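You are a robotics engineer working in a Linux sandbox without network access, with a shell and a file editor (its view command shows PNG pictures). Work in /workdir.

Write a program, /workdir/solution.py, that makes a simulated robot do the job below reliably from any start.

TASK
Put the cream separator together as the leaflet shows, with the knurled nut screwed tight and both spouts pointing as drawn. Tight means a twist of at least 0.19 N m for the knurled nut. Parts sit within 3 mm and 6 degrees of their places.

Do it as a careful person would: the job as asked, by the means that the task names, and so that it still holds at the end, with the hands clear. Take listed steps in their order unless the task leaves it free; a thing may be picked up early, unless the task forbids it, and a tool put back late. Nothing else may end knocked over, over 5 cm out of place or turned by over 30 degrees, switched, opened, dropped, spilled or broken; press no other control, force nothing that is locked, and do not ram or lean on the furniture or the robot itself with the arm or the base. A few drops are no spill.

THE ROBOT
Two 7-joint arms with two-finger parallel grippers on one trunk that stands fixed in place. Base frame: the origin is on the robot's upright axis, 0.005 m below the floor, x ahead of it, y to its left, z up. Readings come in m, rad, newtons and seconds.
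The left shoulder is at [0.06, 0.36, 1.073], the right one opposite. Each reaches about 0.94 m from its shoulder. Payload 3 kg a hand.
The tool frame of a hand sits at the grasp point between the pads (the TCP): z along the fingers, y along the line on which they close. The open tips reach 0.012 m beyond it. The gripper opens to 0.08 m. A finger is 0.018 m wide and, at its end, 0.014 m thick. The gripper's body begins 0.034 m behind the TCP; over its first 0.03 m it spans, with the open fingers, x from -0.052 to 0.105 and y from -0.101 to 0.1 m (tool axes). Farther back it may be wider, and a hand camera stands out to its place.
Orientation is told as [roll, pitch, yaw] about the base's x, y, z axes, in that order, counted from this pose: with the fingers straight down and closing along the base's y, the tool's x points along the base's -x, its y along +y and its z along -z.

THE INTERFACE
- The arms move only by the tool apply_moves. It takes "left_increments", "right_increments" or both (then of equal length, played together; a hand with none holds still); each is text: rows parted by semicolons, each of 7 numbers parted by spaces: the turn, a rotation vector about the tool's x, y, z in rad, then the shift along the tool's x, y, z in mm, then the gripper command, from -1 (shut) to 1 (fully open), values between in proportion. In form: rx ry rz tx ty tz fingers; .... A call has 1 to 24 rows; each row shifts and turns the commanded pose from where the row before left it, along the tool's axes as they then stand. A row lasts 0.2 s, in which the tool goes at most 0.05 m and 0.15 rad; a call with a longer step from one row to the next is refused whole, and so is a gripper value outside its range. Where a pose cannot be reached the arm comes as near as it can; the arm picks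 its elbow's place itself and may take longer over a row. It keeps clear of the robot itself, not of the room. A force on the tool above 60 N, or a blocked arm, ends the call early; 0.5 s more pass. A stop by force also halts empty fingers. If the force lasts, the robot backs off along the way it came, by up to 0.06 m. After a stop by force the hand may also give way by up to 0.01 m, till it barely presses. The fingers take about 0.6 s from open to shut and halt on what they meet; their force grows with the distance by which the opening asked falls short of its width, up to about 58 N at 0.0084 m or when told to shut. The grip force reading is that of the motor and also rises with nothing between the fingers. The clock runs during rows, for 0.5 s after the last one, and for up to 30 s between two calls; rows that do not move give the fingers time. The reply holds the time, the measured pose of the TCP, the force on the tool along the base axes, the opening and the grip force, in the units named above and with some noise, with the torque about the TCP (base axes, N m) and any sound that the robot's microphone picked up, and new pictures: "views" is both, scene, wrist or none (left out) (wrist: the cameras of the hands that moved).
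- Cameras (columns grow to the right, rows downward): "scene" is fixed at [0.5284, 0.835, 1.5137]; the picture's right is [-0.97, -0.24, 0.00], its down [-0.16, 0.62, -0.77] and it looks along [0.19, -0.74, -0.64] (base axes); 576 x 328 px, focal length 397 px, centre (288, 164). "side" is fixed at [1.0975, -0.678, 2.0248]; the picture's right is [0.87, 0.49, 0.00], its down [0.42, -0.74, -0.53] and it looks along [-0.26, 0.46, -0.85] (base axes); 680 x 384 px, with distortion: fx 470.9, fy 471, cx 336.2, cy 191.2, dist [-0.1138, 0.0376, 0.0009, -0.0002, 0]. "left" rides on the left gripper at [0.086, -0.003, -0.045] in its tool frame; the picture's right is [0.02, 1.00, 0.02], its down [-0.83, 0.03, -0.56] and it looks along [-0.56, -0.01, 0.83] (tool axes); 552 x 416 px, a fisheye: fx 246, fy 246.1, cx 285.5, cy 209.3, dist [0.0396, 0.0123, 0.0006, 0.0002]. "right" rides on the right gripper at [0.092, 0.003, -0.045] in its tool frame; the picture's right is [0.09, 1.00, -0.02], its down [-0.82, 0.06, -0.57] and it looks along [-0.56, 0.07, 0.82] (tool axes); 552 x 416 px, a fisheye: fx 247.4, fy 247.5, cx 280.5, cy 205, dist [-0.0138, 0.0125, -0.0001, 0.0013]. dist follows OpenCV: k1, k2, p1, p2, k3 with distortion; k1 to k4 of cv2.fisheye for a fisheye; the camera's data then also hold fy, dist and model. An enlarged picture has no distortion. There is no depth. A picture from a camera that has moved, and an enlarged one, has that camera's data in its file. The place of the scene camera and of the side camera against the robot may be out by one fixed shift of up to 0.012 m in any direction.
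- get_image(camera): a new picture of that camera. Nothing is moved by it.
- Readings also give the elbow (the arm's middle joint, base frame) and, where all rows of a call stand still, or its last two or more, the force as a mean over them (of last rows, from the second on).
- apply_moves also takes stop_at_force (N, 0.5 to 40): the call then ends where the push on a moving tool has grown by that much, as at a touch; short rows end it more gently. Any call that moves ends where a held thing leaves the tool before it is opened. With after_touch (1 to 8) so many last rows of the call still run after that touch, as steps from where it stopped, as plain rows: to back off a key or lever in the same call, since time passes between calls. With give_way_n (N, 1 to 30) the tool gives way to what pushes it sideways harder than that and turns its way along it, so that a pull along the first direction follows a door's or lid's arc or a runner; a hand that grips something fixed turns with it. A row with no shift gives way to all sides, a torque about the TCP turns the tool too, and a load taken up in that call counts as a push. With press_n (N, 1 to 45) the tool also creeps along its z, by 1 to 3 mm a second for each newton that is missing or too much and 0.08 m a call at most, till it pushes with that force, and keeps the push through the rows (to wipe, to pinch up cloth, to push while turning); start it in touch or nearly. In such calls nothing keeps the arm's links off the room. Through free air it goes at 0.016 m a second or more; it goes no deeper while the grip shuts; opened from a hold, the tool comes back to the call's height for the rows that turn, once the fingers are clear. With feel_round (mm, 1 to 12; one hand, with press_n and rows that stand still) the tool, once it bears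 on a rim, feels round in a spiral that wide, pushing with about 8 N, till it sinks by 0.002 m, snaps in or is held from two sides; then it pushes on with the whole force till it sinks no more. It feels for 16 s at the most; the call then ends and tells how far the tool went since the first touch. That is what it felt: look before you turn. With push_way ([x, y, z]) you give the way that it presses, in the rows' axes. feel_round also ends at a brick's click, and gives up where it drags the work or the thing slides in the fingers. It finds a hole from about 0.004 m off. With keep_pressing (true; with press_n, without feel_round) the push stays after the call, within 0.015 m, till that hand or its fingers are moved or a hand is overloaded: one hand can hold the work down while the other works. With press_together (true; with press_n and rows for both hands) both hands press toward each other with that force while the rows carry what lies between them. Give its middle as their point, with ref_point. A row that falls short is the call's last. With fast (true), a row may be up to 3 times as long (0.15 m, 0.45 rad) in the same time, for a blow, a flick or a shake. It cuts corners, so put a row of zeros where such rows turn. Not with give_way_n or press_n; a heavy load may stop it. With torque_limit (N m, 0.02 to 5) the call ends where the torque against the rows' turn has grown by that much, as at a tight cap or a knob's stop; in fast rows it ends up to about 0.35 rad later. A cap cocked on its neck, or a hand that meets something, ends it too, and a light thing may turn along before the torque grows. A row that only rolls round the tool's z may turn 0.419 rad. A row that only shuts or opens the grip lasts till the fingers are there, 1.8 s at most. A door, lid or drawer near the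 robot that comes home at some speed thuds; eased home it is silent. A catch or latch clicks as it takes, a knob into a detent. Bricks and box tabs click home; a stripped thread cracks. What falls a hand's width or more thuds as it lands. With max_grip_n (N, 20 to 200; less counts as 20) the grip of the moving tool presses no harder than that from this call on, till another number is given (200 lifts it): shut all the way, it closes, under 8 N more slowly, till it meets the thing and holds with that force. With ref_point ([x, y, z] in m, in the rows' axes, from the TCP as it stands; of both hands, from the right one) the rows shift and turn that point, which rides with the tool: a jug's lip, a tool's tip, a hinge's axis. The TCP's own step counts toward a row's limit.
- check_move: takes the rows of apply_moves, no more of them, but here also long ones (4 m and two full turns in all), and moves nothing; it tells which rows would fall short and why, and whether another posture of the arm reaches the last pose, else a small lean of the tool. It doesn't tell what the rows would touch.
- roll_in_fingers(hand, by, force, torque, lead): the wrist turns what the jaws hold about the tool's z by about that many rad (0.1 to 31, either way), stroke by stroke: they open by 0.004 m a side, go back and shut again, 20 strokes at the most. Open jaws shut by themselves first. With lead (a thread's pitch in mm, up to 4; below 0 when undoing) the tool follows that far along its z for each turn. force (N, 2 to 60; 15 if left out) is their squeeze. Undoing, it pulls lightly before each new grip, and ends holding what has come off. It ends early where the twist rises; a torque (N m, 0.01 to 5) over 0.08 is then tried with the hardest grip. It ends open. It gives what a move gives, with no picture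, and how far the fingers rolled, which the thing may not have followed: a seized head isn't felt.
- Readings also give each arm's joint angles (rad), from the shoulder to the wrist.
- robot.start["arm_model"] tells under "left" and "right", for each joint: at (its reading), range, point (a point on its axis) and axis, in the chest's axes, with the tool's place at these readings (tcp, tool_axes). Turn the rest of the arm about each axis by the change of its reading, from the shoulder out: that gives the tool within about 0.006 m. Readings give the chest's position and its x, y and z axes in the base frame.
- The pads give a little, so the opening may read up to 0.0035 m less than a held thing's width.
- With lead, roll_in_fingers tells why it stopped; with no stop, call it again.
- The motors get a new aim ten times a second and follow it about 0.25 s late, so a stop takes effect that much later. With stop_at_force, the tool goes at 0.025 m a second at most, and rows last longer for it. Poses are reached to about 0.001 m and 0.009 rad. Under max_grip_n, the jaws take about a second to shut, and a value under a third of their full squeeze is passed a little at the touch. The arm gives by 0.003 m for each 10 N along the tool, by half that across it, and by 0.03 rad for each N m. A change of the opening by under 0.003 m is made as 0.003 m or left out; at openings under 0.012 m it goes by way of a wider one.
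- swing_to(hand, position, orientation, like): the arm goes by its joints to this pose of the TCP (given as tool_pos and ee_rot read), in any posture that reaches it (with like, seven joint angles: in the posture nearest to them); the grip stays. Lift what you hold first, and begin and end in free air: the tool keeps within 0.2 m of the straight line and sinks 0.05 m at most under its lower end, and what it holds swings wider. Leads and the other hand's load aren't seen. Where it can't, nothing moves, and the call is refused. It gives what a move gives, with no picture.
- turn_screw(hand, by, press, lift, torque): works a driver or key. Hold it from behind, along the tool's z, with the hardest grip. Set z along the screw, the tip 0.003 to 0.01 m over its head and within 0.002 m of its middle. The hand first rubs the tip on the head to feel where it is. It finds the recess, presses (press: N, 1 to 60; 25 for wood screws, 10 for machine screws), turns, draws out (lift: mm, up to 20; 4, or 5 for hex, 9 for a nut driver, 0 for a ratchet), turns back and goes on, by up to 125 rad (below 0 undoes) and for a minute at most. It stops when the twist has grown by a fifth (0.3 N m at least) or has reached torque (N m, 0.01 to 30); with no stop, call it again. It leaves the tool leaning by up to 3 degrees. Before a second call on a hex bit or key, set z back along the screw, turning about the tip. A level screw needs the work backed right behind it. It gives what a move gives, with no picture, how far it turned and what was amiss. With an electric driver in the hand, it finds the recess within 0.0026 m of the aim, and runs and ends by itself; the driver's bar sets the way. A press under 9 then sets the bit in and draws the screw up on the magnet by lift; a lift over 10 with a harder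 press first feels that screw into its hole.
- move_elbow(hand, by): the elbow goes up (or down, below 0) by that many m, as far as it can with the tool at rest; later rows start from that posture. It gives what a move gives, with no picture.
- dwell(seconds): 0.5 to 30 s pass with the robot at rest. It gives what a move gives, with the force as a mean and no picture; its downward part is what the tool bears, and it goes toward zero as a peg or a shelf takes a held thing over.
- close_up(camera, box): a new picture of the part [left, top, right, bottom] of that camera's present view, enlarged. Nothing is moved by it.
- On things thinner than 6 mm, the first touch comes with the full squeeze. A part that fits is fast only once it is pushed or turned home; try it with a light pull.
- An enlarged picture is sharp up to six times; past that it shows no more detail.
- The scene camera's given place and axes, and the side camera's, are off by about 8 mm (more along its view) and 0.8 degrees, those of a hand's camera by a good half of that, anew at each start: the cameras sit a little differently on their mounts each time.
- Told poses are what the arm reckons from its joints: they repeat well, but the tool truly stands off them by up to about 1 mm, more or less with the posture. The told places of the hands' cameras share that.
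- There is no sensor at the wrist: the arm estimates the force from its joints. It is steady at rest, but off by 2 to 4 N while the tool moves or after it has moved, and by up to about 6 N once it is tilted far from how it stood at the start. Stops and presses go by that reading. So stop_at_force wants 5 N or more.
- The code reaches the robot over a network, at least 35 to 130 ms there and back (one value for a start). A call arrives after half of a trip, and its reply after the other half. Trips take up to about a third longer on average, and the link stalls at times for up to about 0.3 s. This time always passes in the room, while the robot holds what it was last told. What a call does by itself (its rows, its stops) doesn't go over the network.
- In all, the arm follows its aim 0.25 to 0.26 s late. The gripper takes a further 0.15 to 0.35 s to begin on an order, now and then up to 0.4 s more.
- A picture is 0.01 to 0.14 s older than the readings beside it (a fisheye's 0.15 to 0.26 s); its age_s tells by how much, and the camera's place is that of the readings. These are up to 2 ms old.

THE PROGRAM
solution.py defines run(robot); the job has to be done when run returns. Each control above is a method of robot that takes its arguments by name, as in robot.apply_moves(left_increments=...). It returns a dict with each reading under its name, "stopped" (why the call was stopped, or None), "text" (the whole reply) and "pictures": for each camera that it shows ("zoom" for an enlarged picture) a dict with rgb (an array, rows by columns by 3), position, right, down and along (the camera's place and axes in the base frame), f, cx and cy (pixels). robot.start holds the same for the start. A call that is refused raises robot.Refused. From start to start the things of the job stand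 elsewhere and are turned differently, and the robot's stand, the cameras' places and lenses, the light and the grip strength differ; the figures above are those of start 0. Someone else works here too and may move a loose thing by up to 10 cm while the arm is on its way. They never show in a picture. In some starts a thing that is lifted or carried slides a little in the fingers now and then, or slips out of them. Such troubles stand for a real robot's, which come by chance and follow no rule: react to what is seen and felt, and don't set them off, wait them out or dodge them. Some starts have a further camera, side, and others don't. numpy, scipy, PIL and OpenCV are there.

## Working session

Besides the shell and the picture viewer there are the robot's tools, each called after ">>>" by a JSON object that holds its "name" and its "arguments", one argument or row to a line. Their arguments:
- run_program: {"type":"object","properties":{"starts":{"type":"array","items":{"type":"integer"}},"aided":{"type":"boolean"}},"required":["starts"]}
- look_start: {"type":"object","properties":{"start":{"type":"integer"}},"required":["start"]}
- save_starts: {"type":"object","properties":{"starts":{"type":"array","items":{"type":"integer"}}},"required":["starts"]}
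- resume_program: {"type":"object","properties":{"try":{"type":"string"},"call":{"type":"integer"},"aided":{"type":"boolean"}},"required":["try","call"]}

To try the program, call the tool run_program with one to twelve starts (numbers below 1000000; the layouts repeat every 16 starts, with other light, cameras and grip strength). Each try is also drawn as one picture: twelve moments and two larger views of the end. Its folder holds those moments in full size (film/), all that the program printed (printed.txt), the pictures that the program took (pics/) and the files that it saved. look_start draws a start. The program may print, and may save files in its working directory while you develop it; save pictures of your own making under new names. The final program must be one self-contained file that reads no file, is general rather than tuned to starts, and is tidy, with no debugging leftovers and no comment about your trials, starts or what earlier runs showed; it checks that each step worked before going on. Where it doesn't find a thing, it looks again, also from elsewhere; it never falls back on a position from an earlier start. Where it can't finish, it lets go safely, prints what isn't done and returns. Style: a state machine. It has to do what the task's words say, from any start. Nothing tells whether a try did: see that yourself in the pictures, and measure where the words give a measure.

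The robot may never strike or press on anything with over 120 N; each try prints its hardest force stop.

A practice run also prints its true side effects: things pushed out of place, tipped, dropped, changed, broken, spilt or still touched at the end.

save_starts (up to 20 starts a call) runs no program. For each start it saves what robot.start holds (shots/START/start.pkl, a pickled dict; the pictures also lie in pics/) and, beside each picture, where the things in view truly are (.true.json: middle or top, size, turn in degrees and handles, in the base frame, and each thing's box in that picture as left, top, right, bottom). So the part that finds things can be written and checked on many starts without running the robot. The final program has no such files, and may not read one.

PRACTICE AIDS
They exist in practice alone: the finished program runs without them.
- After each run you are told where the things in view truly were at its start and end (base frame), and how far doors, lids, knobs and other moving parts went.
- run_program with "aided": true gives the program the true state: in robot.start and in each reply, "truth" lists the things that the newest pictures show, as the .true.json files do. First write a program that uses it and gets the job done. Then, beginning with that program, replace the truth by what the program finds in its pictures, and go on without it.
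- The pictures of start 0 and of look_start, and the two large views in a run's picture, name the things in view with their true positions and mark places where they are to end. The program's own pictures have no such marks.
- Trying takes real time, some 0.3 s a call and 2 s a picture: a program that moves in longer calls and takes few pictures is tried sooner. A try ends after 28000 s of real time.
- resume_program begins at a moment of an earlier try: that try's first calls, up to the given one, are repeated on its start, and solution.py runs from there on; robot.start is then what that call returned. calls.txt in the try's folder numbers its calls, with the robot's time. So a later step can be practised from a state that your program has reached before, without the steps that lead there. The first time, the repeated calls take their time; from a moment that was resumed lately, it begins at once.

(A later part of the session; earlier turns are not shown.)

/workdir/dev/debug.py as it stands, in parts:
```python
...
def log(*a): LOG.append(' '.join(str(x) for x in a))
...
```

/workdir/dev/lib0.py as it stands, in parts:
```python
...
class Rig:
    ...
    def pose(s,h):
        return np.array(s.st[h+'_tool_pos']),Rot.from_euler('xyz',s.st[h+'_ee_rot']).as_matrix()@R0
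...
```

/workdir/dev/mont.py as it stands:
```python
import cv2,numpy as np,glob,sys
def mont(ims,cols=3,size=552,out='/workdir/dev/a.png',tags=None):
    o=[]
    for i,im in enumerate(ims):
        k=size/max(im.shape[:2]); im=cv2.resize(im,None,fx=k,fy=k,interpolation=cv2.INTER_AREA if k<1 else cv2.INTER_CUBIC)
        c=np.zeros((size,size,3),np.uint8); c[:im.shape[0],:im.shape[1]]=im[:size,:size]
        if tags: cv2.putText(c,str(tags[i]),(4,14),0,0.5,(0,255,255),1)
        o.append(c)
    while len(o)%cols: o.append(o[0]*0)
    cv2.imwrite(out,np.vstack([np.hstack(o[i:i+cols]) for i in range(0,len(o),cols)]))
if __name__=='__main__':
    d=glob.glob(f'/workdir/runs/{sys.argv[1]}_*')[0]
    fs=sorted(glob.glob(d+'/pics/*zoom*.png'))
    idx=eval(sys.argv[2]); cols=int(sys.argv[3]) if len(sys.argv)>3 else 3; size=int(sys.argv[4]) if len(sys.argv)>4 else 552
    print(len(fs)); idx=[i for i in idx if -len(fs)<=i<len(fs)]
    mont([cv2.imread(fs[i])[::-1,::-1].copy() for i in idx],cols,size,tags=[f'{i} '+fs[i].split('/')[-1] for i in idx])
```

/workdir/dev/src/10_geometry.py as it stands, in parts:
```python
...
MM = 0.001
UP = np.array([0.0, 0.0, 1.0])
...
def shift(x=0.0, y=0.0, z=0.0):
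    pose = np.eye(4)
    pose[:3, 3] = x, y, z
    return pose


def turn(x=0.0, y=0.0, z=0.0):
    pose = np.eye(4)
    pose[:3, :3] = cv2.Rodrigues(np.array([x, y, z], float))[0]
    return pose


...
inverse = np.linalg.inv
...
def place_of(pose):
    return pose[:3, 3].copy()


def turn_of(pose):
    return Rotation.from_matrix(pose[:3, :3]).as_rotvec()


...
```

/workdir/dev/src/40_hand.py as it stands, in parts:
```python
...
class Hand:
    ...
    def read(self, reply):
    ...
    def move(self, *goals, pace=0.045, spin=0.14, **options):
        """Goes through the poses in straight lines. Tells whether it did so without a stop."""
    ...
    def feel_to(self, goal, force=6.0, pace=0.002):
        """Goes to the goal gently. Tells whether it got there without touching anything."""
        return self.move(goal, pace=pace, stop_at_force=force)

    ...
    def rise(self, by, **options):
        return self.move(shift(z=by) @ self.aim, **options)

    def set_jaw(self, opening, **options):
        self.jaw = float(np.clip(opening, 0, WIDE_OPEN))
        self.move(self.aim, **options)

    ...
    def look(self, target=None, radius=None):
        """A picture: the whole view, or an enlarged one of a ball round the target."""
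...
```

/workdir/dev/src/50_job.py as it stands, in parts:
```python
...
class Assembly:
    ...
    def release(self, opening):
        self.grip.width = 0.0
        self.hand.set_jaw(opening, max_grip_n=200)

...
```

```bash
cd /workdir/dev && sed -n 421,1000p src/50_job.py; cat build.py
```

```text
    # ----- Putting it on -----

    def carry(self):
        cost, heading = self.plan_seating(self.grip)
        if self.part.shape is not self.step.shape or cost == np.inf:
            return self.set_down
        self.goal = standing(place_of(self.hand.base.pose), heading)
        above = [self.tool_at(self.step.clear + extra) for extra in (25, 50, 75)]
        reached = [tool for tool in above[1:] if self.hand.strain(tool) < 0.5]
        self.travel(reached[-1] if reached and self.part.shape is TANK else above[0])
        return self.line_up

    def line_up(self):
        """Measures how the part sits in the fingers, and where the part is that it goes onto."""
        part, grip, hand = self.part, self.grip, self.hand
        if not self.holding:
            raise Setback(f"the {part.shape.name} has left the fingers")
        if part.shape is RING:
            return self.lay_ring
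        by_wall = part.shape.grip_radius > 0
        part.pose = hand.pose @ grip.held
        view = hand.look() if by_wall else hand.look(part.middle, part.extent + 0.012)
        seen = hunt(view, part, HELD_BY_WALL if by_wall else HELD_ACROSS, view.tool)
        if seen.match < 0.3:
            raise Setback(f"the {part.shape.name} isn't seen in the hand")
        part.pose, grip.held = seen.pose, inverse(view.tool) @ seen.pose
        onto = next(body for body in self.built if body.shape is self.step.onto)
        others = [part] + [body for body in self.built if body is not onto]
        if not by_wall:
            view = hand.look(onto.middle, min(0.8 * onto.extent + 0.012, 0.075))
        seen = refine([view], search(view, [onto], 0.002, others), ON_ITS_LEVEL, others)
        if seen.match > (0.5 if by_wall else 0.3) and apart(seen.pose, self.goal) < 0.004:
            self.goal[:2, 3] = seen.pose[:2, 3]
        return self.set_down if hand.strain(self.tool_at(self.step.seat)) == np.inf else self.lower

    def lowest_foot(self):
        """How far down the held part goes before the gripper's body meets the bowl's tube."""
        points = apply(inverse(self.grip.held), self.hand.hull(self.hand.opening))
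        over_tube = points[np.hypot(points[:, 0], points[:, 1]) < 0.017, 2]
        return TUBE_TOP + (0.003 - over_tube.min(initial=0.06)) / self.size

    def lower(self):
        """Feels the part down onto its seat."""
        shape, hand, step = self.part.shape, self.hand, self.step
        end = {DISC: max(self.lowest_foot(), step.seat + 7), NUT: THREAD_START}.get(shape, step.seat)
        hand.settle(self.tool_at(step.clear + 3), place_of(self.grip.held))
        hand.feel_to(self.tool_at(end - 2.5 * (shape is not DISC)), pace=0.004)
        if self.foot_height() < end + 2.5:
            return self.let_go
        if shape is BOWL:
            return self.find_flats
        raise Setback(f"the {shape.name} didn't go down onto its seat")

    def find_flats(self):
        """The spindle is a hexagon: turns the bowl bit by bit till it slides on."""
        hand = self.hand
        way = -1 if hand.twist(hand.aim) > hand.twist_range.mean() else 1
        for _ in range(7):
            hand.feel_to(self.tool_at(self.step.seat), 14)
            if self.foot_height() < SPINDLE_FLATS - 3:
                return self.let_go
            if not self.holding:
                break
            hand.move(self.tool_at(self.step.clear))
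            self.goal = self.goal @ turn(z=way * np.pi / 18)
            hand.settle(self.tool_at(self.step.clear), place_of(self.grip.held))
        raise Setback("the bowl bottom didn't go onto the spindle")

    def lay_ring(self):
        """The hand can't follow the ring into the bowl, so it lets go just over the bowl's rim."""
        hand, end = self.hand, self.tool_at(RING_RELEASE)
        outward = unit(end[:3, 2] * (-1, -1, 0))
        hand.settle(shift(*0.002 * outward) @ self.tool_at(self.step.clear), (0, 0, TIP), MM)
        if not (hand.feel_to(end, pace=0.004) or hand.feel_to(end)):
            raise Setback("the hand met something on its way down with the rubber ring")
        hand.settle(end, (0, 0, TIP))
        self.release(self.grip.width + 0.0042)
        hand.move(hand.aim @ shift(z=-0.065), pace=0.02)
        return self.check

    def release(self, opening):
        self.grip.width = 0.0
        self.hand.set_jaw(opening, max_grip_n=200)

    def let_go(self):
        shape = self.part.shape
        self.release(shape.grip_width * self.size + (0.004 if shape.grip_radius else 0.012))
        self.hand.rise(0.05, pace=0.015)
        return self.screw if shape is NUT else self.check

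    def screw(self):
        """Takes the nut from straight above and turns it till the twist tells that it is tight."""
        height = (THREAD_START + NUT.grip_z) * self.size + TIP
        places = {hand: place_of(hand.base.pose) + UP * height for hand in self.hands}
        places[self.hand] = place_of(self.goal) + UP * height
        tools = {hand: tool_pose(place, hand.bearing(place) + hand.twist_range.mean())
                 for hand, place in places.items()}
        self.use(min(self.hands, key=lambda hand: hand.strain(tools[hand]) + (hand is not self.hand)))
        hand, tool = self.hand, tools[self.hand]
        hand.jaw = NUT.grip_width * self.size + 0.012
        self.travel(shift(z=0.035) @ tool)
        hand.feel_to(tool, pace=0.005)
        hand.settle(tool)
        reply = hand.read(self.robot.roll_in_fingers(hand=hand.side, by=31, force=25,
                                                     torque=NUT_TORQUE, lead=NUT_PITCH))
        hand.aim = hand.pose
        hand.rise(0.04, pace=0.015)
        if "torque asked" not in (reply["stopped"] or ""):
            raise Setback("the knurled nut didn't come tight")
        return self.check

    # ----- Checking and putting right -----

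    def inspect(self, seated, yaw):
        """Looks at a part that should be on its seat, and finds how it really sits."""
        view = self.view_of(seated.middle, 0.16 + 1.2 * seated.extent, seated.extent + 0.012, yaw)
        if seated.shape.period > np.pi:
            seated = best_heading([view], seated, 0.3)
        return hunt(view, seated, NEAR_ITS_SEAT, shift(*seated.middle), self.built)

    def sits_right(self, seen, seated):
        shape = seen.shape
        twist = heading_of(seen.pose) - self.heading - self.drawn.get(shape, 0.0)
        return (seen.match > SEEN and np.linalg.norm(seen.middle - seated.middle) < 0.0026
                and tilt_of(seen.pose) < 0.06
                and (not shape.period or abs(wrapped(twist, shape.period)) < 0.075))

    def check(self):
        part = self.part
        part.pose = self.goal @ shift(z=self.step.seat * self.size)
        fits = []
        for yaw in (np.clip(self.hand.twist(self.hand.aim), -1.5, 1.5), 0.6, -0.6):
            fits.append(self.inspect(part, yaw))
            if self.sits_right(fits[-1], part):
                self.built.append(part)
                self.todo.pop(0)
                self.part, self.setbacks, self.failed_grips = None, 0, []
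                return self.choose
        seen = best_of(fits, 0.25)
        if seen is None:
            raise Setback(f"the {part.shape.name} isn't seen on its seat")
        part.pose = seen.pose
        self.setbacks += 1
        if self.setbacks > MOST_SETBACKS:
            return self.finish
        if part.shape is RING:
            return self.tuck_ring
        part.pose = standing(place_of(seen.pose), heading_of(seen.pose))
        self.loose.append(part)
        return self.choose

    def tuck_ring(self):
        """With the side of the shut fingers, pushes in the ring where it lies on the bowl's rim."""
        rim = apply(self.part.drawing, circle(RING.radius, 0)[:, :3]) - place_of(self.goal)
        spot = rim[(np.hypot(rim[:, 0], rim[:, 1]) + rim[:, 2]).argmax()]
        frame = standing(place_of(self.goal), np.arctan2(spot[1], spot[0]))
        tools = [[frame @ turn(z=off) @ shift(radius + 0.009, 0, 90 * self.size + 0.001 + TIP) @ FINGERS_DOWN
                  for radius in (np.hypot(*spot[:2]) + 0.005, 28.5 * self.size)] for off in (0, 0.4, -0.4)]
        hand, (start, end) = min(product(self.hands, tools), key=lambda way: way[0].strain(way[1][0]) > 0.8)
        self.use(hand)
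        hand.jaw = 0.0
        self.travel(shift(z=0.08) @ start)
        hand.feel_to(start, pace=0.005)
        hand.settle(start)
        hand.feel_to(end, pace=0.001)
        hand.move(start, shift(z=0.08) @ start, pace=0.015)
        return self.check

    def set_down(self):
        """Stands the held part on a free spot of the table, in reach of both arms if there is one."""
        part, grip, hand = self.part, self.grip, self.hand
        obstacles = self.obstacles()[1:]
        spots = grid(np.arange(0.5, 0.9, 0.02), steps(0.5, 0.02), (self.table,))
        spots = spots[self.table_top.find_simplex(spots[:, :2]) >= 0]
        room = gaps(spots, obstacles)[0].min(1) - part.radius
        distance = np.max([np.linalg.norm(spots - hand.shoulder, axis=1) for hand in self.hands], 0)
        ranking = np.argsort(distance - 3 * np.minimum(room, 0.06))
        points = np.vstack([hand.hull(grip.opening), apply(grip.held, body_points(part))])
        now = heading_of(hand.pose @ grip.held)
        for spot, off in product(spots[ranking[room[ranking] > 0.015]], sorted(steps(3, 0.5), key=abs)):
            tool = standing(spot, now + off) @ inverse(grip.held)
            if hand.strain(tool) < 0.5 and clearance(apply(tool, points), obstacles) > 0.01:
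                self.travel(shift(z=0.025) @ tool)
                hand.feel_to(shift(z=-0.003) @ tool, pace=0.004)
                self.release(grip.opening)
                hand.rise(0.05, pace=0.015)
                part.pose = standing(spot, now + off)
                self.loose.append(part)
                self.setbacks += 1
                return self.choose if self.setbacks <= MOST_SETBACKS else self.finish
        raise Setback(f"there is no free spot for the {part.shape.name}")

    def recover(self):
        """After a setback: gets the hand clear and decides where to take the job up again."""
        hand = self.hand
        if not self.holding and self.grip and self.grip.width:
            self.part.pose, self.grip.width = hand.pose @ self.grip.held, 0.0
        if self.grip and not self.holding:
            hand.set_jaw(max(hand.jaw, self.grip.opening))
        hand.rise(np.clip(self.table + 0.25 - hand.pose[2, 3], 0.0, 0.1), pace=0.015)
        if self.holding:
            return self.set_down if self.setbacks % 3 == 0 else self.carry
        if self.hands[0].base is None:
            return self.find_base
        if not self.drawn:
            return self.read_leaflet
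        if self.hands[1].base is None:
            return self.measure_base
        due = self.part and self.part.shape is self.step.shape
        return self.look_for if due and self.setbacks % 3 else self.survey

    def finish(self):
        for step in self.todo:
            print(f"Not done: the {step.shape.name} isn't in its place.")
        if self.holding:
            self.set_down()
        self.use(self.hand)
        self.travel(self.hand.rest)


def run(robot):
    Assembly(robot).run()
"""build.py [final] [stop=EXPR] [resume=RUNDIR:CALL] [exp=FILE] [verbose]"""
import sys,glob,pickle,base64
A=dict((a.split('=',1)+[1])[:2] for a in sys.argv[1:])
s=''.join(open(f).read() for f in sorted(glob.glob('/workdir/dev/src/*.py')))
if 'final' not in A:
    res=None
    if 'resume' in A:
        d,n=A['resume'].split(':'); res=base64.b64encode(pickle.load(open(f'/workdir/runs/{d}/snaps.pkl','rb'))[int(n)]).decode()
    s+=f"\nSTOP={A.get('stop')!r}\nSKIP={A.get('skip')!r}\nRESUME={res!r}\nVERBOSE={'verbose' in A}\n"+open('/workdir/dev/debug.py').read()
    if 'exp' in A: s+=open(A['exp']).read()
compile(s,'solution.py','exec'); open('/workdir/solution.py','w').write(s)
```

```bash
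cd /workdir/dev && cat debug.py lg.py sub.py x3.py show.py; ls /workdir/runs; python3 lg.py 023_start5 "take bowl" 40
```

```text
# ======================= development layer =======================
import pickle, time, traceback
np.set_printoptions(suppress=True, precision=1, linewidth=200)
LOG = []
def log(*a): LOG.append(' '.join(str(x) for x in a))
class Spy:
    def __init__(s, robot): s.r = robot; s.start = robot.start; s.Refused = robot.Refused; s.n = 0; s.truth = list(robot.start.get('truth') or []); s.last = []; s.clock = 0
    def __getattr__(s, name):
        def call(**kw):
            s.n += 1
            r = getattr(s.r, name)(**kw)
            s.clock = r.get('clock', s.clock)
            if r.get('pictures'): s.last = r.get('truth') or []
            extra = [l for l in r['text'].split('\n') if not l.startswith(('clock', 'left_', 'right_', 'chest', 'left joints', 'right joints')) and 'of its own' not in l and 'stops so far' not in l and l.strip()]
            side = kw.get('hand') or ('left' if 'left_increments' in kw else 'right' if 'right_increments' in kw else None)
            opts = {k: v for k, v in kw.items() if 'increments' not in k}
            if side and (extra or opts or VERBOSE):
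                log('      #%d %s' % (s.n, name if name != 'apply_moves' else ''), opts, np.array(r[side + '_tool_pos']) * 1e3, 'F', r[side + '_wrist_force'], 'Tz', r[side + '_torque'][2], 'o', r[side + '_opening'], r[side + '_grip_force'],
                    ' | '.join(extra).replace('the force on the tool changed by as much as was asked; the commanded pose now lies on the row\'s line, as far along as the tool got', 'touch'))
            elif extra and name == 'dwell': log('      #%d dwell' % s.n, extra)
            return r
        return call
def desc(b): return '%s %s h%.1f t%.1f m%.2f' % (b.shape.name, place_of(b.pose) * 1e3, np.degrees(heading_of(b.pose)), np.degrees(tilt_of(b.pose)), b.match)
def true(spy, b):
    c = [t for t in spy.last if t['name'] == b.shape.name]
    if not c: return ''
    t = min(c, key=lambda t: np.linalg.norm(np.array(t['centre']) - b.middle)); C = np.array(t['centre'])
    if 'spout' in t['name']: C = C - 33.8 * b.size * np.array([np.cos(np.radians(t['yaw'])), np.sin(np.radians(t['yaw'])), b.pose[2, 0]])
    return 'TRUE-seen %s yaw %s tilt %s z %s' % ((C - b.middle) * 1e3, t.get('yaw'), t.get('tilt'), t.get('foot_top_z', t.get('top_z')))
VIEWS = []; SNAPS = {}; CUR = {}
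_look = Hand.look
def look(self, *a, **k):
    v = _look(self, *a, **k); job = CUR['job']
    v.rec = dict(n=self.robot.n, picture=dict(v.picture, rgb=None), tool=v.tool, mount=self.mount, opening=self.opening, side=self.side, state=CUR['state'], truth=self.robot.last, size=job.size, table=job.table, fits=[],
                 built=[(b.shape.name, b.pose.copy()) for b in job.built], part=job.part and (job.part.shape.name, job.part.pose.copy()), held=job.grip and job.grip.held.copy())
    VIEWS.append(v.rec); return v
Hand.look = look
_refine = refine
def refine(views, body, leeway, others=(), *a, **k):
    b = _refine(views, body, leeway, others, *a, **k)
    for v in views:
        if hasattr(v, 'rec'): v.rec['fits'].append((b.shape.name, b.pose.copy(), b.size, b.match, [(o.shape.name, o.pose.copy()) for o in others]))
    if not CUR.get('quiet') and CUR['state'] not in ('survey', 'find_base', 'look_for', 'measure_base') and (CUR['state'] != 'read_leaflet' or a and len(a[0]) == 4): log('    fit#%d' % CUR['job'].robot.n, len(views), desc(b), true(CUR['job'].robot, b))
    return b
_hunt = hunt
def hunt(view, body, leeway, frame, others=()):
    CUR['quiet'] = 1; b = _hunt(view, body, leeway, frame, others); CUR['quiet'] = 0
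    view.rec['fits'][-6:] = [(b.shape.name, b.pose.copy(), b.size, b.match, [(o.shape.name, o.pose.copy()) for o in others])]
    log('    fit#%d' % CUR['job'].robot.n, 1, desc(b), true(CUR['job'].robot, b)); return b
_cal = calibrate
def calibrate(sightings, mount, base):
    m, b, e = _cal(sightings, mount, base)
    log('    cal', place_of(inverse(mount) @ m) * 1e3, turn_of(inverse(mount) @ m) * 1e3, place_of(b.pose) * 1e3, 's %.4f err %.2f' % (b.size * 1e3, e), np.array([100 * x.match for _, x in sightings], int)); return m, b, e
ALL = {s.name: s for s in globals().copy().values() if isinstance(s, Shape)}
class P(pickle.Pickler):
    def persistent_id(s, o):
        if isinstance(o, Shape): return ('shape', o.name)
        if isinstance(o, Step): return ('step', STEPS.index(o))
        if isinstance(o, Spy): return ('spy', 0)
        if isinstance(o, np.ndarray) and o.size > 50000: return ('arr', o.shape)
def run(robot):
    import io, base64
    spy = Spy(robot); t0 = time.time()
    if RESUME:
        class U(pickle.Unpickler):
            def persistent_load(s, k): return ALL[k[1]] if k[0] == 'shape' else STEPS[k[1]] if k[0] == 'step' else spy if k[0] == 'spy' else np.zeros(k[1], np.uint8) if k[0] == 'arr' else globals()[k[1]]
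        job, name, spy.n = U(io.BytesIO(base64.b64decode(RESUME))).load()
    else:
        job = Assembly(spy); name = None
        T = {t['name']: t for t in spy.truth}
        if 'drying board' in T: log('true scale %.3f table %.3f' % (T['drying board']['size'][0] / .3, T['drying board']['foot_top_z'][0]))
    CUR['job'] = job
    adv = Assembly.advance
    class P2(P):
        def persistent_id(s, o): return ('cls', o.__name__) if isinstance(o, type) and globals().get(o.__name__) is o else P.persistent_id(s, o)
    def dump(self, name):
        f = io.BytesIO(); P2(f).dump((self, name, spy.n)); SNAPS.setdefault(spy.n, f.getvalue())
    CUR['dump'] = dump
    def advance(self, state):
        CUR['state'] = state.__name__
        if SKIP and state.__name__ == 'choose': self.todo = [s for s in self.todo if s.shape not in eval(SKIP)]
        dump(self, state.__name__)
        if STOP and eval(STOP, globals(), dict(job=self, state=state.__name__, done=len(STEPS) - len(self.todo))): return None
        log('@%d t%.0f r%.0f %s %s %s' % (spy.n, spy.clock, time.time() - t0, state.__name__, self.todo[0].shape.name if self.todo else '', self.hand.side))
        nxt = adv(self, state)
        if state.__name__ == 'read_leaflet': log('    drawn', np.degrees(list(self.drawn.values())))
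        if state.__name__ == 'look_for' and self.part: log('    ', desc(self.part), true(spy, self.part))
        if state.__name__ == 'survey':
            spy.last, keep = spy.truth, spy.last
            for b in self.loose: log('    ', desc(b), true(spy, b))
        if state.__name__ == 'find_base' and self.built: log('    ', desc(self.built[0]), self.size)
        if state.__name__ == 'measure_base': log('    heading %.1f' % np.degrees(self.heading))
        if state.__name__ == 'choose' and self.grip and self.todo:
            g = self.grip; l, y = lean_and_yaw(g.tool)
            log('    grip', g.hand.side, 'yaw %.0f lean %.2f reach %.3f room %.3f' % (np.degrees(y), np.linalg.norm(l), g.hand.spare_reach(g.tool), clearance(apply(g.tool, g.hand.hull(g.opening)), self.obstacles(self.part)[1:])))
        if state.__name__ == 'take': CUR['held'] = self.grip.held.copy()
        if state.__name__ == 'line_up' and 'held' in CUR:
            log('    in hand: shift', (place_of(self.grip.held) - place_of(CUR['held'])) * 1e3, 'turn', np.degrees(turn_of(self.grip.held @ inverse(CUR['held']))))
        return nxt
    Assembly.advance = advance
    import builtins
    globals()['print'] = lambda *a, **k: (log('PRINT', *a), builtins.print(*a, **k))
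    try:
        if 'experiment' in globals(): CUR['state'] = 'exp'; experiment(job, spy)
        elif name:
            state = getattr(job, name)
            while state: state = job.advance(state)
        else: job.run()
    except Exception: log(traceback.format_exc()); builtins.print(traceback.format_exc()[-700:])
    builtins.print('done %d, real %.0f s' % (len(STEPS) - len(job.todo), time.time() - t0))
    open('log.txt', 'w').write('\n'.join(LOG) + '\n'); pickle.dump(VIEWS, open('views.pkl', 'wb')); pickle.dump(SNAPS, open('snaps.pkl', 'wb'))
"""lg.py RUN FROM_PATTERN [lines] : condensed log"""
import sys,re
L=open(f'/workdir/runs/{sys.argv[1]}/log.txt').read().split('\n')
i=next((i for i,l in enumerate(L) if re.search(sys.argv[2],l)),0); out=[]
for l in L[i:]:
    l=re.sub(r' +',' ',l).replace("{'stop_at_force': 6.0}",'feel').replace("{'stop_at_force': 8}",'feel8').replace("{'max_grip_n': 200}",'jaw').replace('TRUE-seen','T')
    l=re.sub(r'stopped in row \d+ \(\w+ hand\): ','',l)
    m=re.match(r' fit(#\d+) \d ([a-z ]+).* m(-?[\d.]+)',l)
    if m and out and out[-1][0]==m.group(1,2):
        if float(m[3])>=out[-1][1] or ' 2 ' in l[:14]: out[-1]=(m.group(1,2),float(m[3]),l)
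        continue
    out.append((m.group(1,2) if m else None,float(m[3]) if m else 0,l))
for o in out[:int(sys.argv[3]) if len(sys.argv)>3 else 60]: print(o[2][:200])
def sub(f,a,b,n=1):
    import glob
    f=glob.glob('/workdir/dev/src/%s*'%f)[0] if f[0].isdigit() else f
    s=open(f).read(); assert s.count(a)>=1,('missing',a); assert n==0 or s.count(a)==n,('count',s.count(a),a); open(f,'w').write(s.replace(a,b))
def experiment(job, spy):
    state=job.find_base
    while not (state.__name__=='lower' and job.step.shape is HOOD): state=job.advance(state)
    CUR['dump'](job,'lower'); log('@%d'%spy.n)
    hand, part, grip = job.hand, job.part, job.grip
    def tool_at(h,x=0,y=0): return shift(x*MM,y*MM)@job.tool_at(h)
    def where(): return (place_of(hand.pose@grip.held)-place_of(job.goal))/job.size
    hand.settle(tool_at(149),place_of(grip.held))
    hand.feel_to(tool_at(104),pace=0.004)
    for r in (0,.7,1.5):
        for x,y in ((r,0),(0,r),(-r,0),(0,-r))[:4 if r else 1]:
            hand.settle(tool_at(104,x,y),place_of(grip.held)); row=[where()]
            hand.feel_to(tool_at(85,x,y)); row.append(where())
            if where()[2]>87 and x:
                hand.feel_to(tool_at(85,x,y),14); row+=['14N',where()]
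            if where()[2]>87:
                t=spy.clock; hand.press_down(10,2,feel_round=3); row+=['round',where(),round(spy.clock-t,1)]
            log('ROW',x,y,*row)
            hand.move(shift(z=(104-where()[2])*job.size)@hand.aim,pace=0.01)
"""show.py RUN "call numbers" cols size [raw] : pictures of those looks with the last fit drawn"""
import sys,glob,pickle,cv2,numpy as np,json,os
from mont import mont
G={}
exec(''.join(open(f).read() for f in sorted(glob.glob('/workdir/dev/src/*.py'))).replace('@dataclass','@dataclass'),sys.modules['__main__'].__dict__ if __name__=='__main__' else globals())
ALL={s.name:s for s in list(globals().values()) if isinstance(s,Shape)}
def load(run):
    d=glob.glob(f'/workdir/runs/{run}*')[0]; V=pickle.load(open(d+'/views.pkl','rb'))
    fs=sorted(glob.glob(d+'/pics/*.json'),key=lambda f:int(os.path.basename(f).split('_')[0])); J=[json.load(open(f)) for f in fs]; k=0
    for r in V:
        p=r['picture']
        for i in range(k,len(fs)):
            j=J[i]
            if np.allclose(j['position'],p['position'],atol=2e-5) and abs(j['f']-p['f'])<0.01 and abs(j['cx']-p['cx'])<0.01: r['file']=fs[i][:-4]+'png'; k=i+1; break
    return V
def view_of(r):
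    return View(dict(r['picture'],rgb=cv2.imread(r['file'])[...,::-1].copy()),r['tool'],r['mount'],r['opening'])
def draw(v,bodies,others=()):
    im=v.picture['rgb'][...,::-1].copy()
    for b in bodies:
        for p in v.pixels(outline(v,b,others)[0]): cv2.circle(im,tuple(int(x*16) for x in p),16,(0,255,0),-1,cv2.LINE_AA,4)
    return im[::-1,::-1].copy()
if __name__=='__main__':
    V=load(sys.argv[1]); ns=eval(sys.argv[2]); ims=[];tags=[]
    for r in V:
        if r['n'] in ns and 'file' in r:
            v=view_of(r); bs=[];ot=[]
            if r['fits'] and 'raw' not in sys.argv:
                f=r['fits'][-1]; bs=[Body(ALL[f[0]],f[1],f[2])]; ot=[Body(ALL[n],p,f[2]) for n,p in f[4]]
            ims.append(draw(v,bs,ot)); tags.append('%d %s'%(r['n'],r['state']))
    mont(ims,int(sys.argv[3]),int(sys.argv[4]),tags=tags)
002_start1
003_start0
004_start0
005_start0
005_start5
006_start0
006_start10
006_start2
006_start5
006_start7
006_start9
007_start0
008_start0
009_start0
010_start0
011_start0
012_start0
013_start0
014_start0
015_start0
016_start0
017_start0
018_start0
019_start0
020_start0
021_start0
021_start1
021_start5
021_start7
022_start0
022_start1
022_start5
022_start7
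023_start0
023_start5
023_start7
@66 t124 r135 take bowl bottom right
 #69 feel8 [ 750.8 -287. 802.2] F [0.5, 0.4, -0.8] Tz 0.02 o 0.0348 0.1 
 #70 {'max_grip_n': 40} [ 750.8 -287. 802.2] F [0.2, 0.7, -0.1] Tz 0.0 o 0.0168 38.2 
@71 t131 r141 carry bowl bottom right
@72 t133 r145 line_up bowl bottom right
 fit#73 1 bowl bottom [ 681.5 -193.3 853.9] h14.1 t1.0 m0.67 T [-0.1 1.9 -0.1] yaw -121.0 tilt 1 z [0.853, 0.923]
 fit#74 1 base [ 680.9 -192.7 749.4] h0.0 t0.0 m0.64 
 in hand: shift [-0.2 -0.7 -0.2] turn [1. 0.6 1.1]
@74 t133 r150 lower bowl bottom right
 #78 feel [ 680.6 -193.7 879.8] F [-0.1, -0.5, -1.5] Tz 0.04 o 0.0168 38.1 touch
@78 t139 r155 find_flats bowl bottom right
 #79 {'stop_at_force': 14} [ 680.6 -193.7 879.8] F [-0.4, -0.2, -1.0] Tz 0.04 o 0.0168 38.1 touch
 #83 {'stop_at_force': 14} [ 680.4 -193.6 879.9] F [-1.4, 2.2, -1.5] Tz -0.07 o 0.0168 38.1 touch
 #89 {'stop_at_force': 14} [ 680.2 -193.6 880.1] F [-1.6, -0.1, -0.5] Tz 0.02 o 0.0169 37.8 touch
 #95 {'stop_at_force': 14} [ 680.1 -193.4 879.9] F [-1.4, 1.4, -1.5] Tz 0.03 o 0.0169 38.3 touch
 #101 {'stop_at_force': 14} [ 680.3 -193. 869.3] F [-1.2, 0.8, -0.9] Tz 0.14 o 0.0169 38.2 
@101 t164 r192 let_go bowl bottom right
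 #102 jaw [ 682.9 -196.8 868.4] F [5.7, -3.3, -3.5] Tz -0.14 o 0.0297 0.0 
@103 t166 r195 check bowl bottom right
 fit#105 1 bowl bottom [ 687.8 -194. 821.3] h-25.7 t1.4 m0.12 T [-43. -7.8 99.5] yaw -160.0 tilt 2 z [0.92, 0.991]
 fit#107 1 bowl bottom [ 685.2 -191.6 818.9] h-43.4 t4.8 m0.12 T [-42. -11.7 102.1] yaw -155.0 tilt 2 z [0.919, 0.991]
 fit#109 1 bowl bottom [ 681. -200.5 817.4] h-33.5 t8.1 m0.14 T [-29.6 37.7 103.7] yaw 137.0 tilt 2 z [0.92, 0.99]
PRINT check: the bowl bottom isn't seen on its seat
@109 t175 r211 recover bowl bottom right
@111 t178 r214 look_for bowl bottom right
 fit#113 1 bowl bottom [ 671.9 -214.2 806.2] h-5.7 t13.5 m0.16 T [-34.9 32.6 116.5] yaw 171.0 tilt 2 z [0.92, 0.991]
PRINT look_for: the bowl bottom wasn't found
 bowl bottom [ 680.9 -192.7 815.9] h-24.9 t0.0 m0.71 T [-259.9 -295.3 301.9] yaw 156.0 tilt 1 z [1.117, 1.187]
@132 t222 r284 recover bowl bottom left
@134 t225 r286 look_for bowl bottom left
 fit#137 1 bowl bottom [ 686.6 -169.1 816.2] h-34.9 t4.4 m0.14 T [-263.1 -318. 301.8] yaw 156.0 tilt 1 z [1.117, 1.187]
PRINT look_for: the bowl bottom wasn't found
 bowl bottom [ 680.9 -192.7 815.9] h-24.9 t0.0 m0.71 T [-259.9 -295.3 301.9] yaw 156.0 tilt 1 z [1.117, 1.186]
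@158 t282 r366 recover bowl bottom left
@160 t284 r368 survey bowl bottom left
 knurled nut [ 540.1 -514.4 758.5] h0.0 t0.0 m0.84 T [-0.1 0.4 -0. ] yaw -92.0 tilt 0 z [0.758, 0.769]
 bowl hood [593.4 -55.2 749.7] h0.0 t0.0 m0.83 T [-1.4 -0.8 -0.8] yaw -100.0 tilt 0 z [0.749, 0.795]
 milk spout [678.4 196.2 750.2] h-124.3 t0.0 m0.81 T [-0.5 -0.6 -1.2] yaw -125.0 tilt 0 z [0.749, 0.797]
 cream spout [ 762.5 -505.9 749.7] h54.1 t0.0 m0.80 T [ 0.1 1.6 -0.3] yaw 54.0 tilt 0 z [0.749, 0.782]
 float chamber [844.1 2.1 750.4] h0.0 t0.0 m0.76 T [-0.1 -1.1 -1.6] yaw -124.0 tilt 0 z [0.749, 0.791]
```

```bash
cd /workdir/dev && cat > x4.py <<'EOF'
def experiment(job, spy):
    hand=job.hand
    def bowl():
        hand.look(place_of(job.goal)+UP*0.1,0.06)
        t=[t for t in spy.last if t['name']=='bowl bottom']
        log('BOWL',t and (t[0]['centre'],t[0]['tilt'],t[0]['yaw']))
    bowl()
    for o in (0.0215,0.025,0.03,0.036,0.042,0.05):
        job.release(o); bowl()
    hand.rise(0.08,pace=0.015); bowl()
    # arm response
    g=hand.aim.copy()
    def err(tag): log('ERR',tag,np.round((place_of(hand.pose)-place_of(hand.aim))*1e3,2).tolist(), np.round(turn_of(hand.pose@inverse(hand.aim))*1e3,1).tolist())
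    err('start')
    for k in range(3): hand.move(g); err('still')
    hand.move(*[g]*10); err('still10')
    for ax in (0,1):
        for d in (0.3,0.6,0.9,1.2,0.9,0.6,0.3,0,-0.3,-0.6,-0.9,0):
            v=np.zeros(3); v[ax]=d*MM
            hand.move(shift(*v)@g); err('ax%d %.1f'%(ax,d))
    for rep in range(2):
        for z in (-4,-8,-12,-16,-20): hand.feel_to(shift(z=z*MM)@g,pace=0.004); err('z %d'%z)
        hand.move(g); err('up')
        hand.move(shift(0.01,0.01)@g); err('side')
        hand.move(g); err('back')
EOF
python3 build.py resume=023_start5:101 exp=x4.py 'skip=(RING,DISC,TOP_DISC)'; sed -n 98,104p /workdir/runs/023_start5/calls.txt | cut -c1-200
```

```text
98 159.9 s apply_moves
99 160.7 s apply_moves
100 161.5 s apply_moves
101 163.6 s apply_moves
102 164.8 s apply_moves
103 166.2 s apply_moves
104 167.8 s apply_moves
```

>>> {"name": "resume_program", "arguments": {
  "try": "023_start5",
  "call": 101,
  "aided": true
}}

```text
start 5: the program ran to its end; ended at 219 s after 59 calls; force stops 1, the hardest at 125 N; side effects: sep bowl is still touched; picture: runs/024_start5/film.png
truly, at the start (base frame, m): bowl bottom middle [0.751, -0.285, 0.783], turned -137.0 degrees; rubber ring middle [0.551, -0.433, 0.768]; cone disc middle [0.496, -0.358, 0.774], turned -102.0 degrees; cone disc middle [0.489, -0.427, 0.774], turned -109.0 degrees; cone disc middle [0.482, -0.496, 0.774], turned -102.0 degrees; cone disc middle [0.475, -0.565, 0.774], turned 77.0 degrees; top disc middle [0.562, -0.364, 0.78], turned -168.0 degrees; bowl hood middle [0.592, -0.056, 0.772], turned -100.0 degrees; milk spout middle [0.66, 0.17, 0.773], turned -125.0 degrees; cream spout middle [0.781, -0.479, 0.766], turned 54.0 degrees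; float chamber middle [0.844, 0.001, 0.77], turned -124.0 degrees; float middle [0.695, -0.008, 0.763], turned -90.0 degrees; milk tank middle [0.843, 0.18, 0.785], turned -91.0 degrees; tap plug middle [0.568, -0.562, 0.796], turned 147.0 degrees; knurled nut middle [0.54, -0.514, 0.764], turned -92.0 degrees; drying board middle [0.519, -0.465, 0.766], turned -96.0 degrees
truly, at the end (base frame, m): bowl bottom middle [0.676, -0.186, 0.864], turned -163.0 degrees; rubber ring middle [0.551, -0.433, 0.768]; cone disc middle [0.496, -0.358, 0.774], turned -102.0 degrees; cone disc middle [0.489, -0.427, 0.774], turned -109.0 degrees; cone disc middle [0.482, -0.496, 0.774], turned -102.0 degrees; cone disc middle [0.475, -0.565, 0.774], turned 77.0 degrees; top disc middle [0.562, -0.364, 0.78], turned -168.0 degrees; bowl hood middle [0.592, -0.056, 0.772], turned -100.0 degrees; milk spout middle [0.66, 0.17, 0.773], turned -125.0 degrees; cream spout middle [0.781, -0.479, 0.766], turned 54.0 degrees; float chamber middle [0.844, 0.001, 0.77], turned -124.0 degrees; float middle [0.695, -0.008, 0.763], turned -90.0 degrees; milk tank middle [0.843, 0.18, 0.785], turned -91.0 degrees; tap plug middle [0.568, -0.562, 0.796], turned 147.0 degrees; knurled nut middle [0.54, -0.514, 0.764], turned -92.0 degrees; leaflet middle [0.996, -0.111, 0.877], turned -103.0 degrees
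done 6, real 67 s
```

```bash
cd /workdir/dev && cut -c1-170 /workdir/runs/024*/log.txt
```

```text
BOWL ([0.68, -0.192, 0.85], 1, -160.0)
      #103  {'max_grip_n': 200} [ 680.2 -193.7  868.7] F [-0.4, -1.1, -1.6] Tz 0.08 o 0.0216 0.0 
BOWL ([0.679, -0.191, 0.85], 2, -160.0)
      #105  {'max_grip_n': 200} [ 681.1 -194.4  868.6] F [1.7, -3.5, -1.5] Tz -0.03 o 0.0238 0.0 
BOWL ([0.679, -0.191, 0.85], 2, -161.0)
      #107  {'max_grip_n': 200} [ 682.9 -196.6  868.5] F [4.1, -2.9, -1.7] Tz -0.11 o 0.0295 0.0 
BOWL ([0.679, -0.191, 0.85], 2, -161.0)
      #109  {'max_grip_n': 200} [ 684.8 -198.6  868.5] F [4.8, -1.5, -0.5] Tz -0.1 o 0.0354 0.1 
BOWL ([0.679, -0.191, 0.85], 2, -161.0)
      #111  {'max_grip_n': 200} [ 686.5 -200.7  868.4] F [4.7, -1.5, 0.3] Tz -0.11 o 0.0413 0.0 
BOWL ([0.679, -0.191, 0.85], 3, -162.0)
      #113  {'max_grip_n': 200} [ 688.7 -203.9  868.6] F [6.1, -2.2, -0.1] Tz -0.21 o 0.0488 0.1 
BOWL ([0.679, -0.191, 0.85], 3, -162.0)
      #115  {} [ 685.7 -199.6  881.4] F [-1.3, -0.5, 1.2] Tz -0.05 o 0.0496 0.1 stopped in row 3 (right hand): the force on the tool passed its limit at 125 N (the readin
BOWL ([0.678, -0.19, 0.853], 4, -162.0)
ERR start [0.0, 0.0, 0.0] [0.0, 0.0, -0.0]
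ERR still [2.1, -3.5, -10.5] [3.4, -2.3, -5.0]
ERR still [2.1, -3.5, -10.5] [3.4, -2.3, -5.0]
ERR still [2.1, -3.5, -10.5] [3.4, -2.3, -5.0]
ERR still10 [2.1, -3.5, -10.6] [3.4, -2.3, -5.0]
ERR ax0 0.3 [1.8, -3.5, -10.6] [3.4, -2.3, -5.0]
ERR ax0 0.6 [1.5, -3.5, -10.6] [3.4, -2.3, -5.0]
ERR ax0 0.9 [1.3, -3.5, -10.6] [0.7, 0.7, -5.0]
ERR ax0 1.2 [1.1, -3.5, -10.6] [0.7, 0.7, -3.0]
ERR ax0 0.9 [1.4, -3.5, -10.6] [0.7, 0.7, -3.0]
ERR ax0 0.6 [1.7, -3.5, -10.6] [0.7, 0.7, -3.0]
ERR ax0 0.3 [1.8, -3.5, -10.6] [2.1, -0.8, -5.0]
ERR ax0 0.0 [2.1, -3.5, -10.6] [3.4, -2.3, -5.0]
ERR ax0 -0.3 [2.4, -3.5, -10.6] [3.4, -2.3, -5.0]
ERR ax0 -0.6 [2.7, -3.5, -10.6] [3.4, -2.3, -5.0]
ERR ax0 -0.9 [2.8, -3.5, -10.6] [3.3, -3.8, -7.0]
ERR ax0 0.0 [2.0, -3.5, -10.6] [4.1, -3.1, -7.0]
ERR ax1 0.3 [2.0, -3.8, -10.6] [3.4, -2.3, -7.0]
ERR ax1 0.6 [2.0, -4.1, -10.6] [3.4, -2.3, -7.0]
ERR ax1 0.9 [2.0, -4.4, -10.6] [3.4, -2.3, -7.0]
ERR ax1 1.2 [2.1, -4.5, -10.6] [0.8, 0.7, -7.0]
ERR ax1 0.9 [2.1, -4.1, -10.6] [0.1, 1.4, -7.0]
ERR ax1 0.6 [2.0, -4.0, -10.6] [2.1, -0.8, -7.0]
ERR ax1 0.3 [2.0, -3.7, -10.6] [4.1, -1.7, -7.0]
ERR ax1 0.0 [2.0, -3.4, -10.6] [4.1, -1.7, -7.0]
ERR ax1 -0.3 [2.1, -3.2, -10.6] [4.1, -1.7, -5.0]
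ERR ax1 -0.6 [2.0, -3.0, -10.6] [5.5, -3.2, -5.0]
ERR ax1 -0.9 [2.0, -2.7, -10.6] [5.5, -3.2, -5.0]
ERR ax1 0.0 [2.0, -3.5, -10.6] [4.1, -1.7, -5.0]
      #145  {'stop_at_force': 6.0} [ 687.6 -203.2  870.7] F [1.8, 0.8, -1.3] Tz -0.19 o 0.0496 0.1 stopped in row 1 (right hand): touch
ERR z -4 [0.0, 0.0, 0.0] [0.0, 0.0, -0.0]
      #146  {'stop_at_force': 6.0} [ 688.1 -203.1  870.6] F [2.8, 1.4, -1.4] Tz -0.17 o 0.0496 0.0 stopped in row 2 (right hand): touch
ERR z -8 [0.55, 0.01, -0.17] [-7.2, 6.8, 4.7]
      #147  {'stop_at_force': 6.0} [ 688.2 -203.4  870.3] F [2.0, 0.7, -1.7] Tz -0.22 o 0.0498 0.0 stopped in row 2 (right hand): touch
ERR z -12 [0.65, -0.29, -0.47] [-6.0, 3.8, 7.7]
      #148  {'stop_at_force': 6.0} [ 688.7 -203.3  870.2] F [1.8, 0.2, -1.1] Tz -0.31 o 0.0498 0.0 stopped in row 2 (right hand): touch
ERR z -16 [1.29, -0.45, -0.16] [-11.6, 8.9, 16.0]
      #149  {'stop_at_force': 6.0} [ 688.9 -203.2  870. ] F [1.6, -0.3, -1.1] Tz -0.31 o 0.0498 0.0 stopped in row 3 (right hand): touch
ERR z -20 [1.51, -0.41, -0.22] [-8.5, 11.4, 19.9]
ERR up [2.9, -3.1, -10.9] [-16.2, 1.5, 15.9]
ERR side [-5.0, -12.3, -10.6] [-37.9, 35.9, 20.0]
ERR back [3.0, -2.9, -10.3] [-22.4, 5.3, 22.9]
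      #153  {'stop_at_force': 6.0} [ 688.5 -202.5  871.1] F [14.1, -0.1, -15.6] Tz -0.51 o 0.0486 0.1 
ERR z -4 [2.8, -2.9, -6.3] [-18.9, 4.5, 17.9]
      #154  {'stop_at_force': 6.0} [ 688.5 -202.5  871.1] F [11.2, -0.9, -7.8] Tz -0.51 o 0.0488 0.0 
ERR z -8 [2.8, -2.9, -2.3] [-14.5, 7.1, 18.9]
      #155  {'stop_at_force': 6.0} [ 688.9 -202.9  871. ] F [0.4, 1.1, -0.3] Tz -0.21 o 0.0498 0.0 stopped in row 2 (right hand): touch
ERR z -12 [0.0, 0.0, 0.0] [-0.0, -0.0, 0.0]
      #156  {'stop_at_force': 6.0} [ 688.5 -203.   870.8] F [0.4, 0.7, -0.6] Tz -0.09 o 0.0498 0.0 stopped in row 2 (right hand): touch
ERR z -16 [-0.16, -0.35, 0.22] [5.4, -3.1, -3.8]
      #157  {'stop_at_force': 6.0} [ 688.2 -202.9  870.6] F [0.8, 2.6, 0.0] Tz -0.16 o 0.0499 0.1 stopped in row 3 (right hand): touch
ERR z -20 [-0.36, -0.35, 0.33] [7.0, -6.5, -16.3]
ERR up [-0.3, 1.0, 1.6] [7.2, -9.7, -12.0]
ERR side [0.3, -0.7, 1.4] [5.4, -4.6, -12.0]
ERR back [-0.9, 0.2, 1.3] [8.7, -8.4, -12.0]
```

```bash
cd /workdir/dev && cat > x4.py <<'EOF'
def experiment(job, spy):
    hand=job.hand; grip=job.grip; hand.read(spy.start); hand.aim=grip.tool; hand.jaw=grip.opening
    def bowl():
        hand.look(job.part.middle,0.06)
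        t=[t for t in spy.last if t['name']=='bowl bottom']
        log('BOWL',t and (t[0]['centre'],t[0]['tilt'],t[0]['yaw']))
    bowl()
    w=20*job.size
    for mode in ('pos2','max20','two40','max40','full'):
      for yaw in (0,0.1,0.2,0.3,0.4):
        hand.move(grip.tool@turn(z=yaw))
        if mode=='pos2': hand.set_jaw(w+0.003); hand.set_jaw(w-0.002,max_grip_n=200)
        if mode=='max20': hand.set_jaw(0,max_grip_n=20)
        if mode=='two40': hand.set_jaw(w-0.001,max_grip_n=40); hand.set_jaw(0,max_grip_n=40)
        if mode=='max40': hand.set_jaw(0,max_grip_n=40)
        if mode=='full': hand.set_jaw(0,max_grip_n=200)
        o=hand.opening,hand.reply['right_grip_force']
        hand.set_jaw(grip.opening,max_grip_n=200)
        log('ROW',mode,yaw,o)
      bowl()
    hand.rise(0.12,pace=0.015); bowl()
    g=hand.aim.copy()
    def err(tag): log('ERR',tag,np.round((place_of(hand.pose)-place_of(hand.aim))*1e3,2).tolist(), np.round(turn_of(hand.pose@inverse(hand.aim))*1e3,1).tolist())
    err('start')
    for k in range(2): hand.move(g); err('still')
    hand.move(*[g]*10); err('still10')
    for ax in (0,1):
        for d in (0.3,0.6,0.9,1.2,0.9,0.6,0.3,0,-0.3,-0.6,-0.9,0):
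            v=np.zeros(3); v[ax]=d*MM
            hand.move(shift(*v)@g); err('ax%d %.1f'%(ax,d))
    for rep in range(2):
        for z in (-4,-8,-12,-20): hand.feel_to(shift(z=z*MM)@g,pace=0.004); err('z %d'%z)
        hand.move(g); err('up')
        hand.move(shift(0.01,0.01)@g); err('side')
        hand.move(g); err('back')
EOF
python3 build.py resume=023_start5:66 exp=x4.py 'skip=(RING,DISC,TOP_DISC)'
```

```text
(no output)
```

>>> {"name": "resume_program", "arguments": {
  "try": "023_start5",
  "call": 69,
  "aided": true
}}

```text
start 5: the program ran to its end; ended at 271 s after 134 calls; force stops 1, the hardest at 60 N; side effects: none; picture: runs/025_start5/film.png
truly, at the start (base frame, m): bowl bottom middle [0.751, -0.285, 0.783], turned -137.0 degrees; rubber ring middle [0.551, -0.433, 0.768]; cone disc middle [0.496, -0.358, 0.774], turned -102.0 degrees; cone disc middle [0.489, -0.427, 0.774], turned -109.0 degrees; cone disc middle [0.482, -0.496, 0.774], turned -102.0 degrees; cone disc middle [0.475, -0.565, 0.774], turned 77.0 degrees; top disc middle [0.562, -0.364, 0.78], turned -168.0 degrees; bowl hood middle [0.592, -0.056, 0.772], turned -100.0 degrees; milk spout middle [0.66, 0.17, 0.773], turned -125.0 degrees; cream spout middle [0.781, -0.479, 0.766], turned 54.0 degrees; float chamber middle [0.844, 0.001, 0.77], turned -124.0 degrees; float middle [0.695, -0.008, 0.763], turned -90.0 degrees; milk tank middle [0.843, 0.18, 0.785], turned -91.0 degrees; tap plug middle [0.568, -0.562, 0.796], turned 147.0 degrees; knurled nut middle [0.54, -0.514, 0.764], turned -92.0 degrees; drying board middle [0.519, -0.465, 0.766], turned -96.0 degrees
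truly, at the end (base frame, m): bowl bottom middle [0.752, -0.284, 0.783], turned -136.0 degrees; rubber ring middle [0.551, -0.433, 0.768]; cone disc middle [0.496, -0.358, 0.774], turned -102.0 degrees; cone disc middle [0.489, -0.427, 0.774], turned -109.0 degrees; cone disc middle [0.482, -0.496, 0.774], turned -102.0 degrees; cone disc middle [0.475, -0.565, 0.774], turned 77.0 degrees; top disc middle [0.562, -0.364, 0.78], turned -168.0 degrees; bowl hood middle [0.592, -0.056, 0.772], turned -100.0 degrees; milk spout middle [0.66, 0.17, 0.773], turned -125.0 degrees; cream spout middle [0.781, -0.479, 0.766], turned 54.0 degrees; float chamber middle [0.844, 0.001, 0.77], turned -124.0 degrees; float middle [0.695, -0.008, 0.763], turned -90.0 degrees; milk tank middle [0.843, 0.18, 0.785], turned -91.0 degrees; tap plug middle [0.568, -0.562, 0.796], turned 147.0 degrees; knurled nut middle [0.54, -0.514, 0.764], turned -92.0 degrees; leaflet middle [0.996, -0.111, 0.877], turned -103.0 degrees
done 6, real 130 s
```

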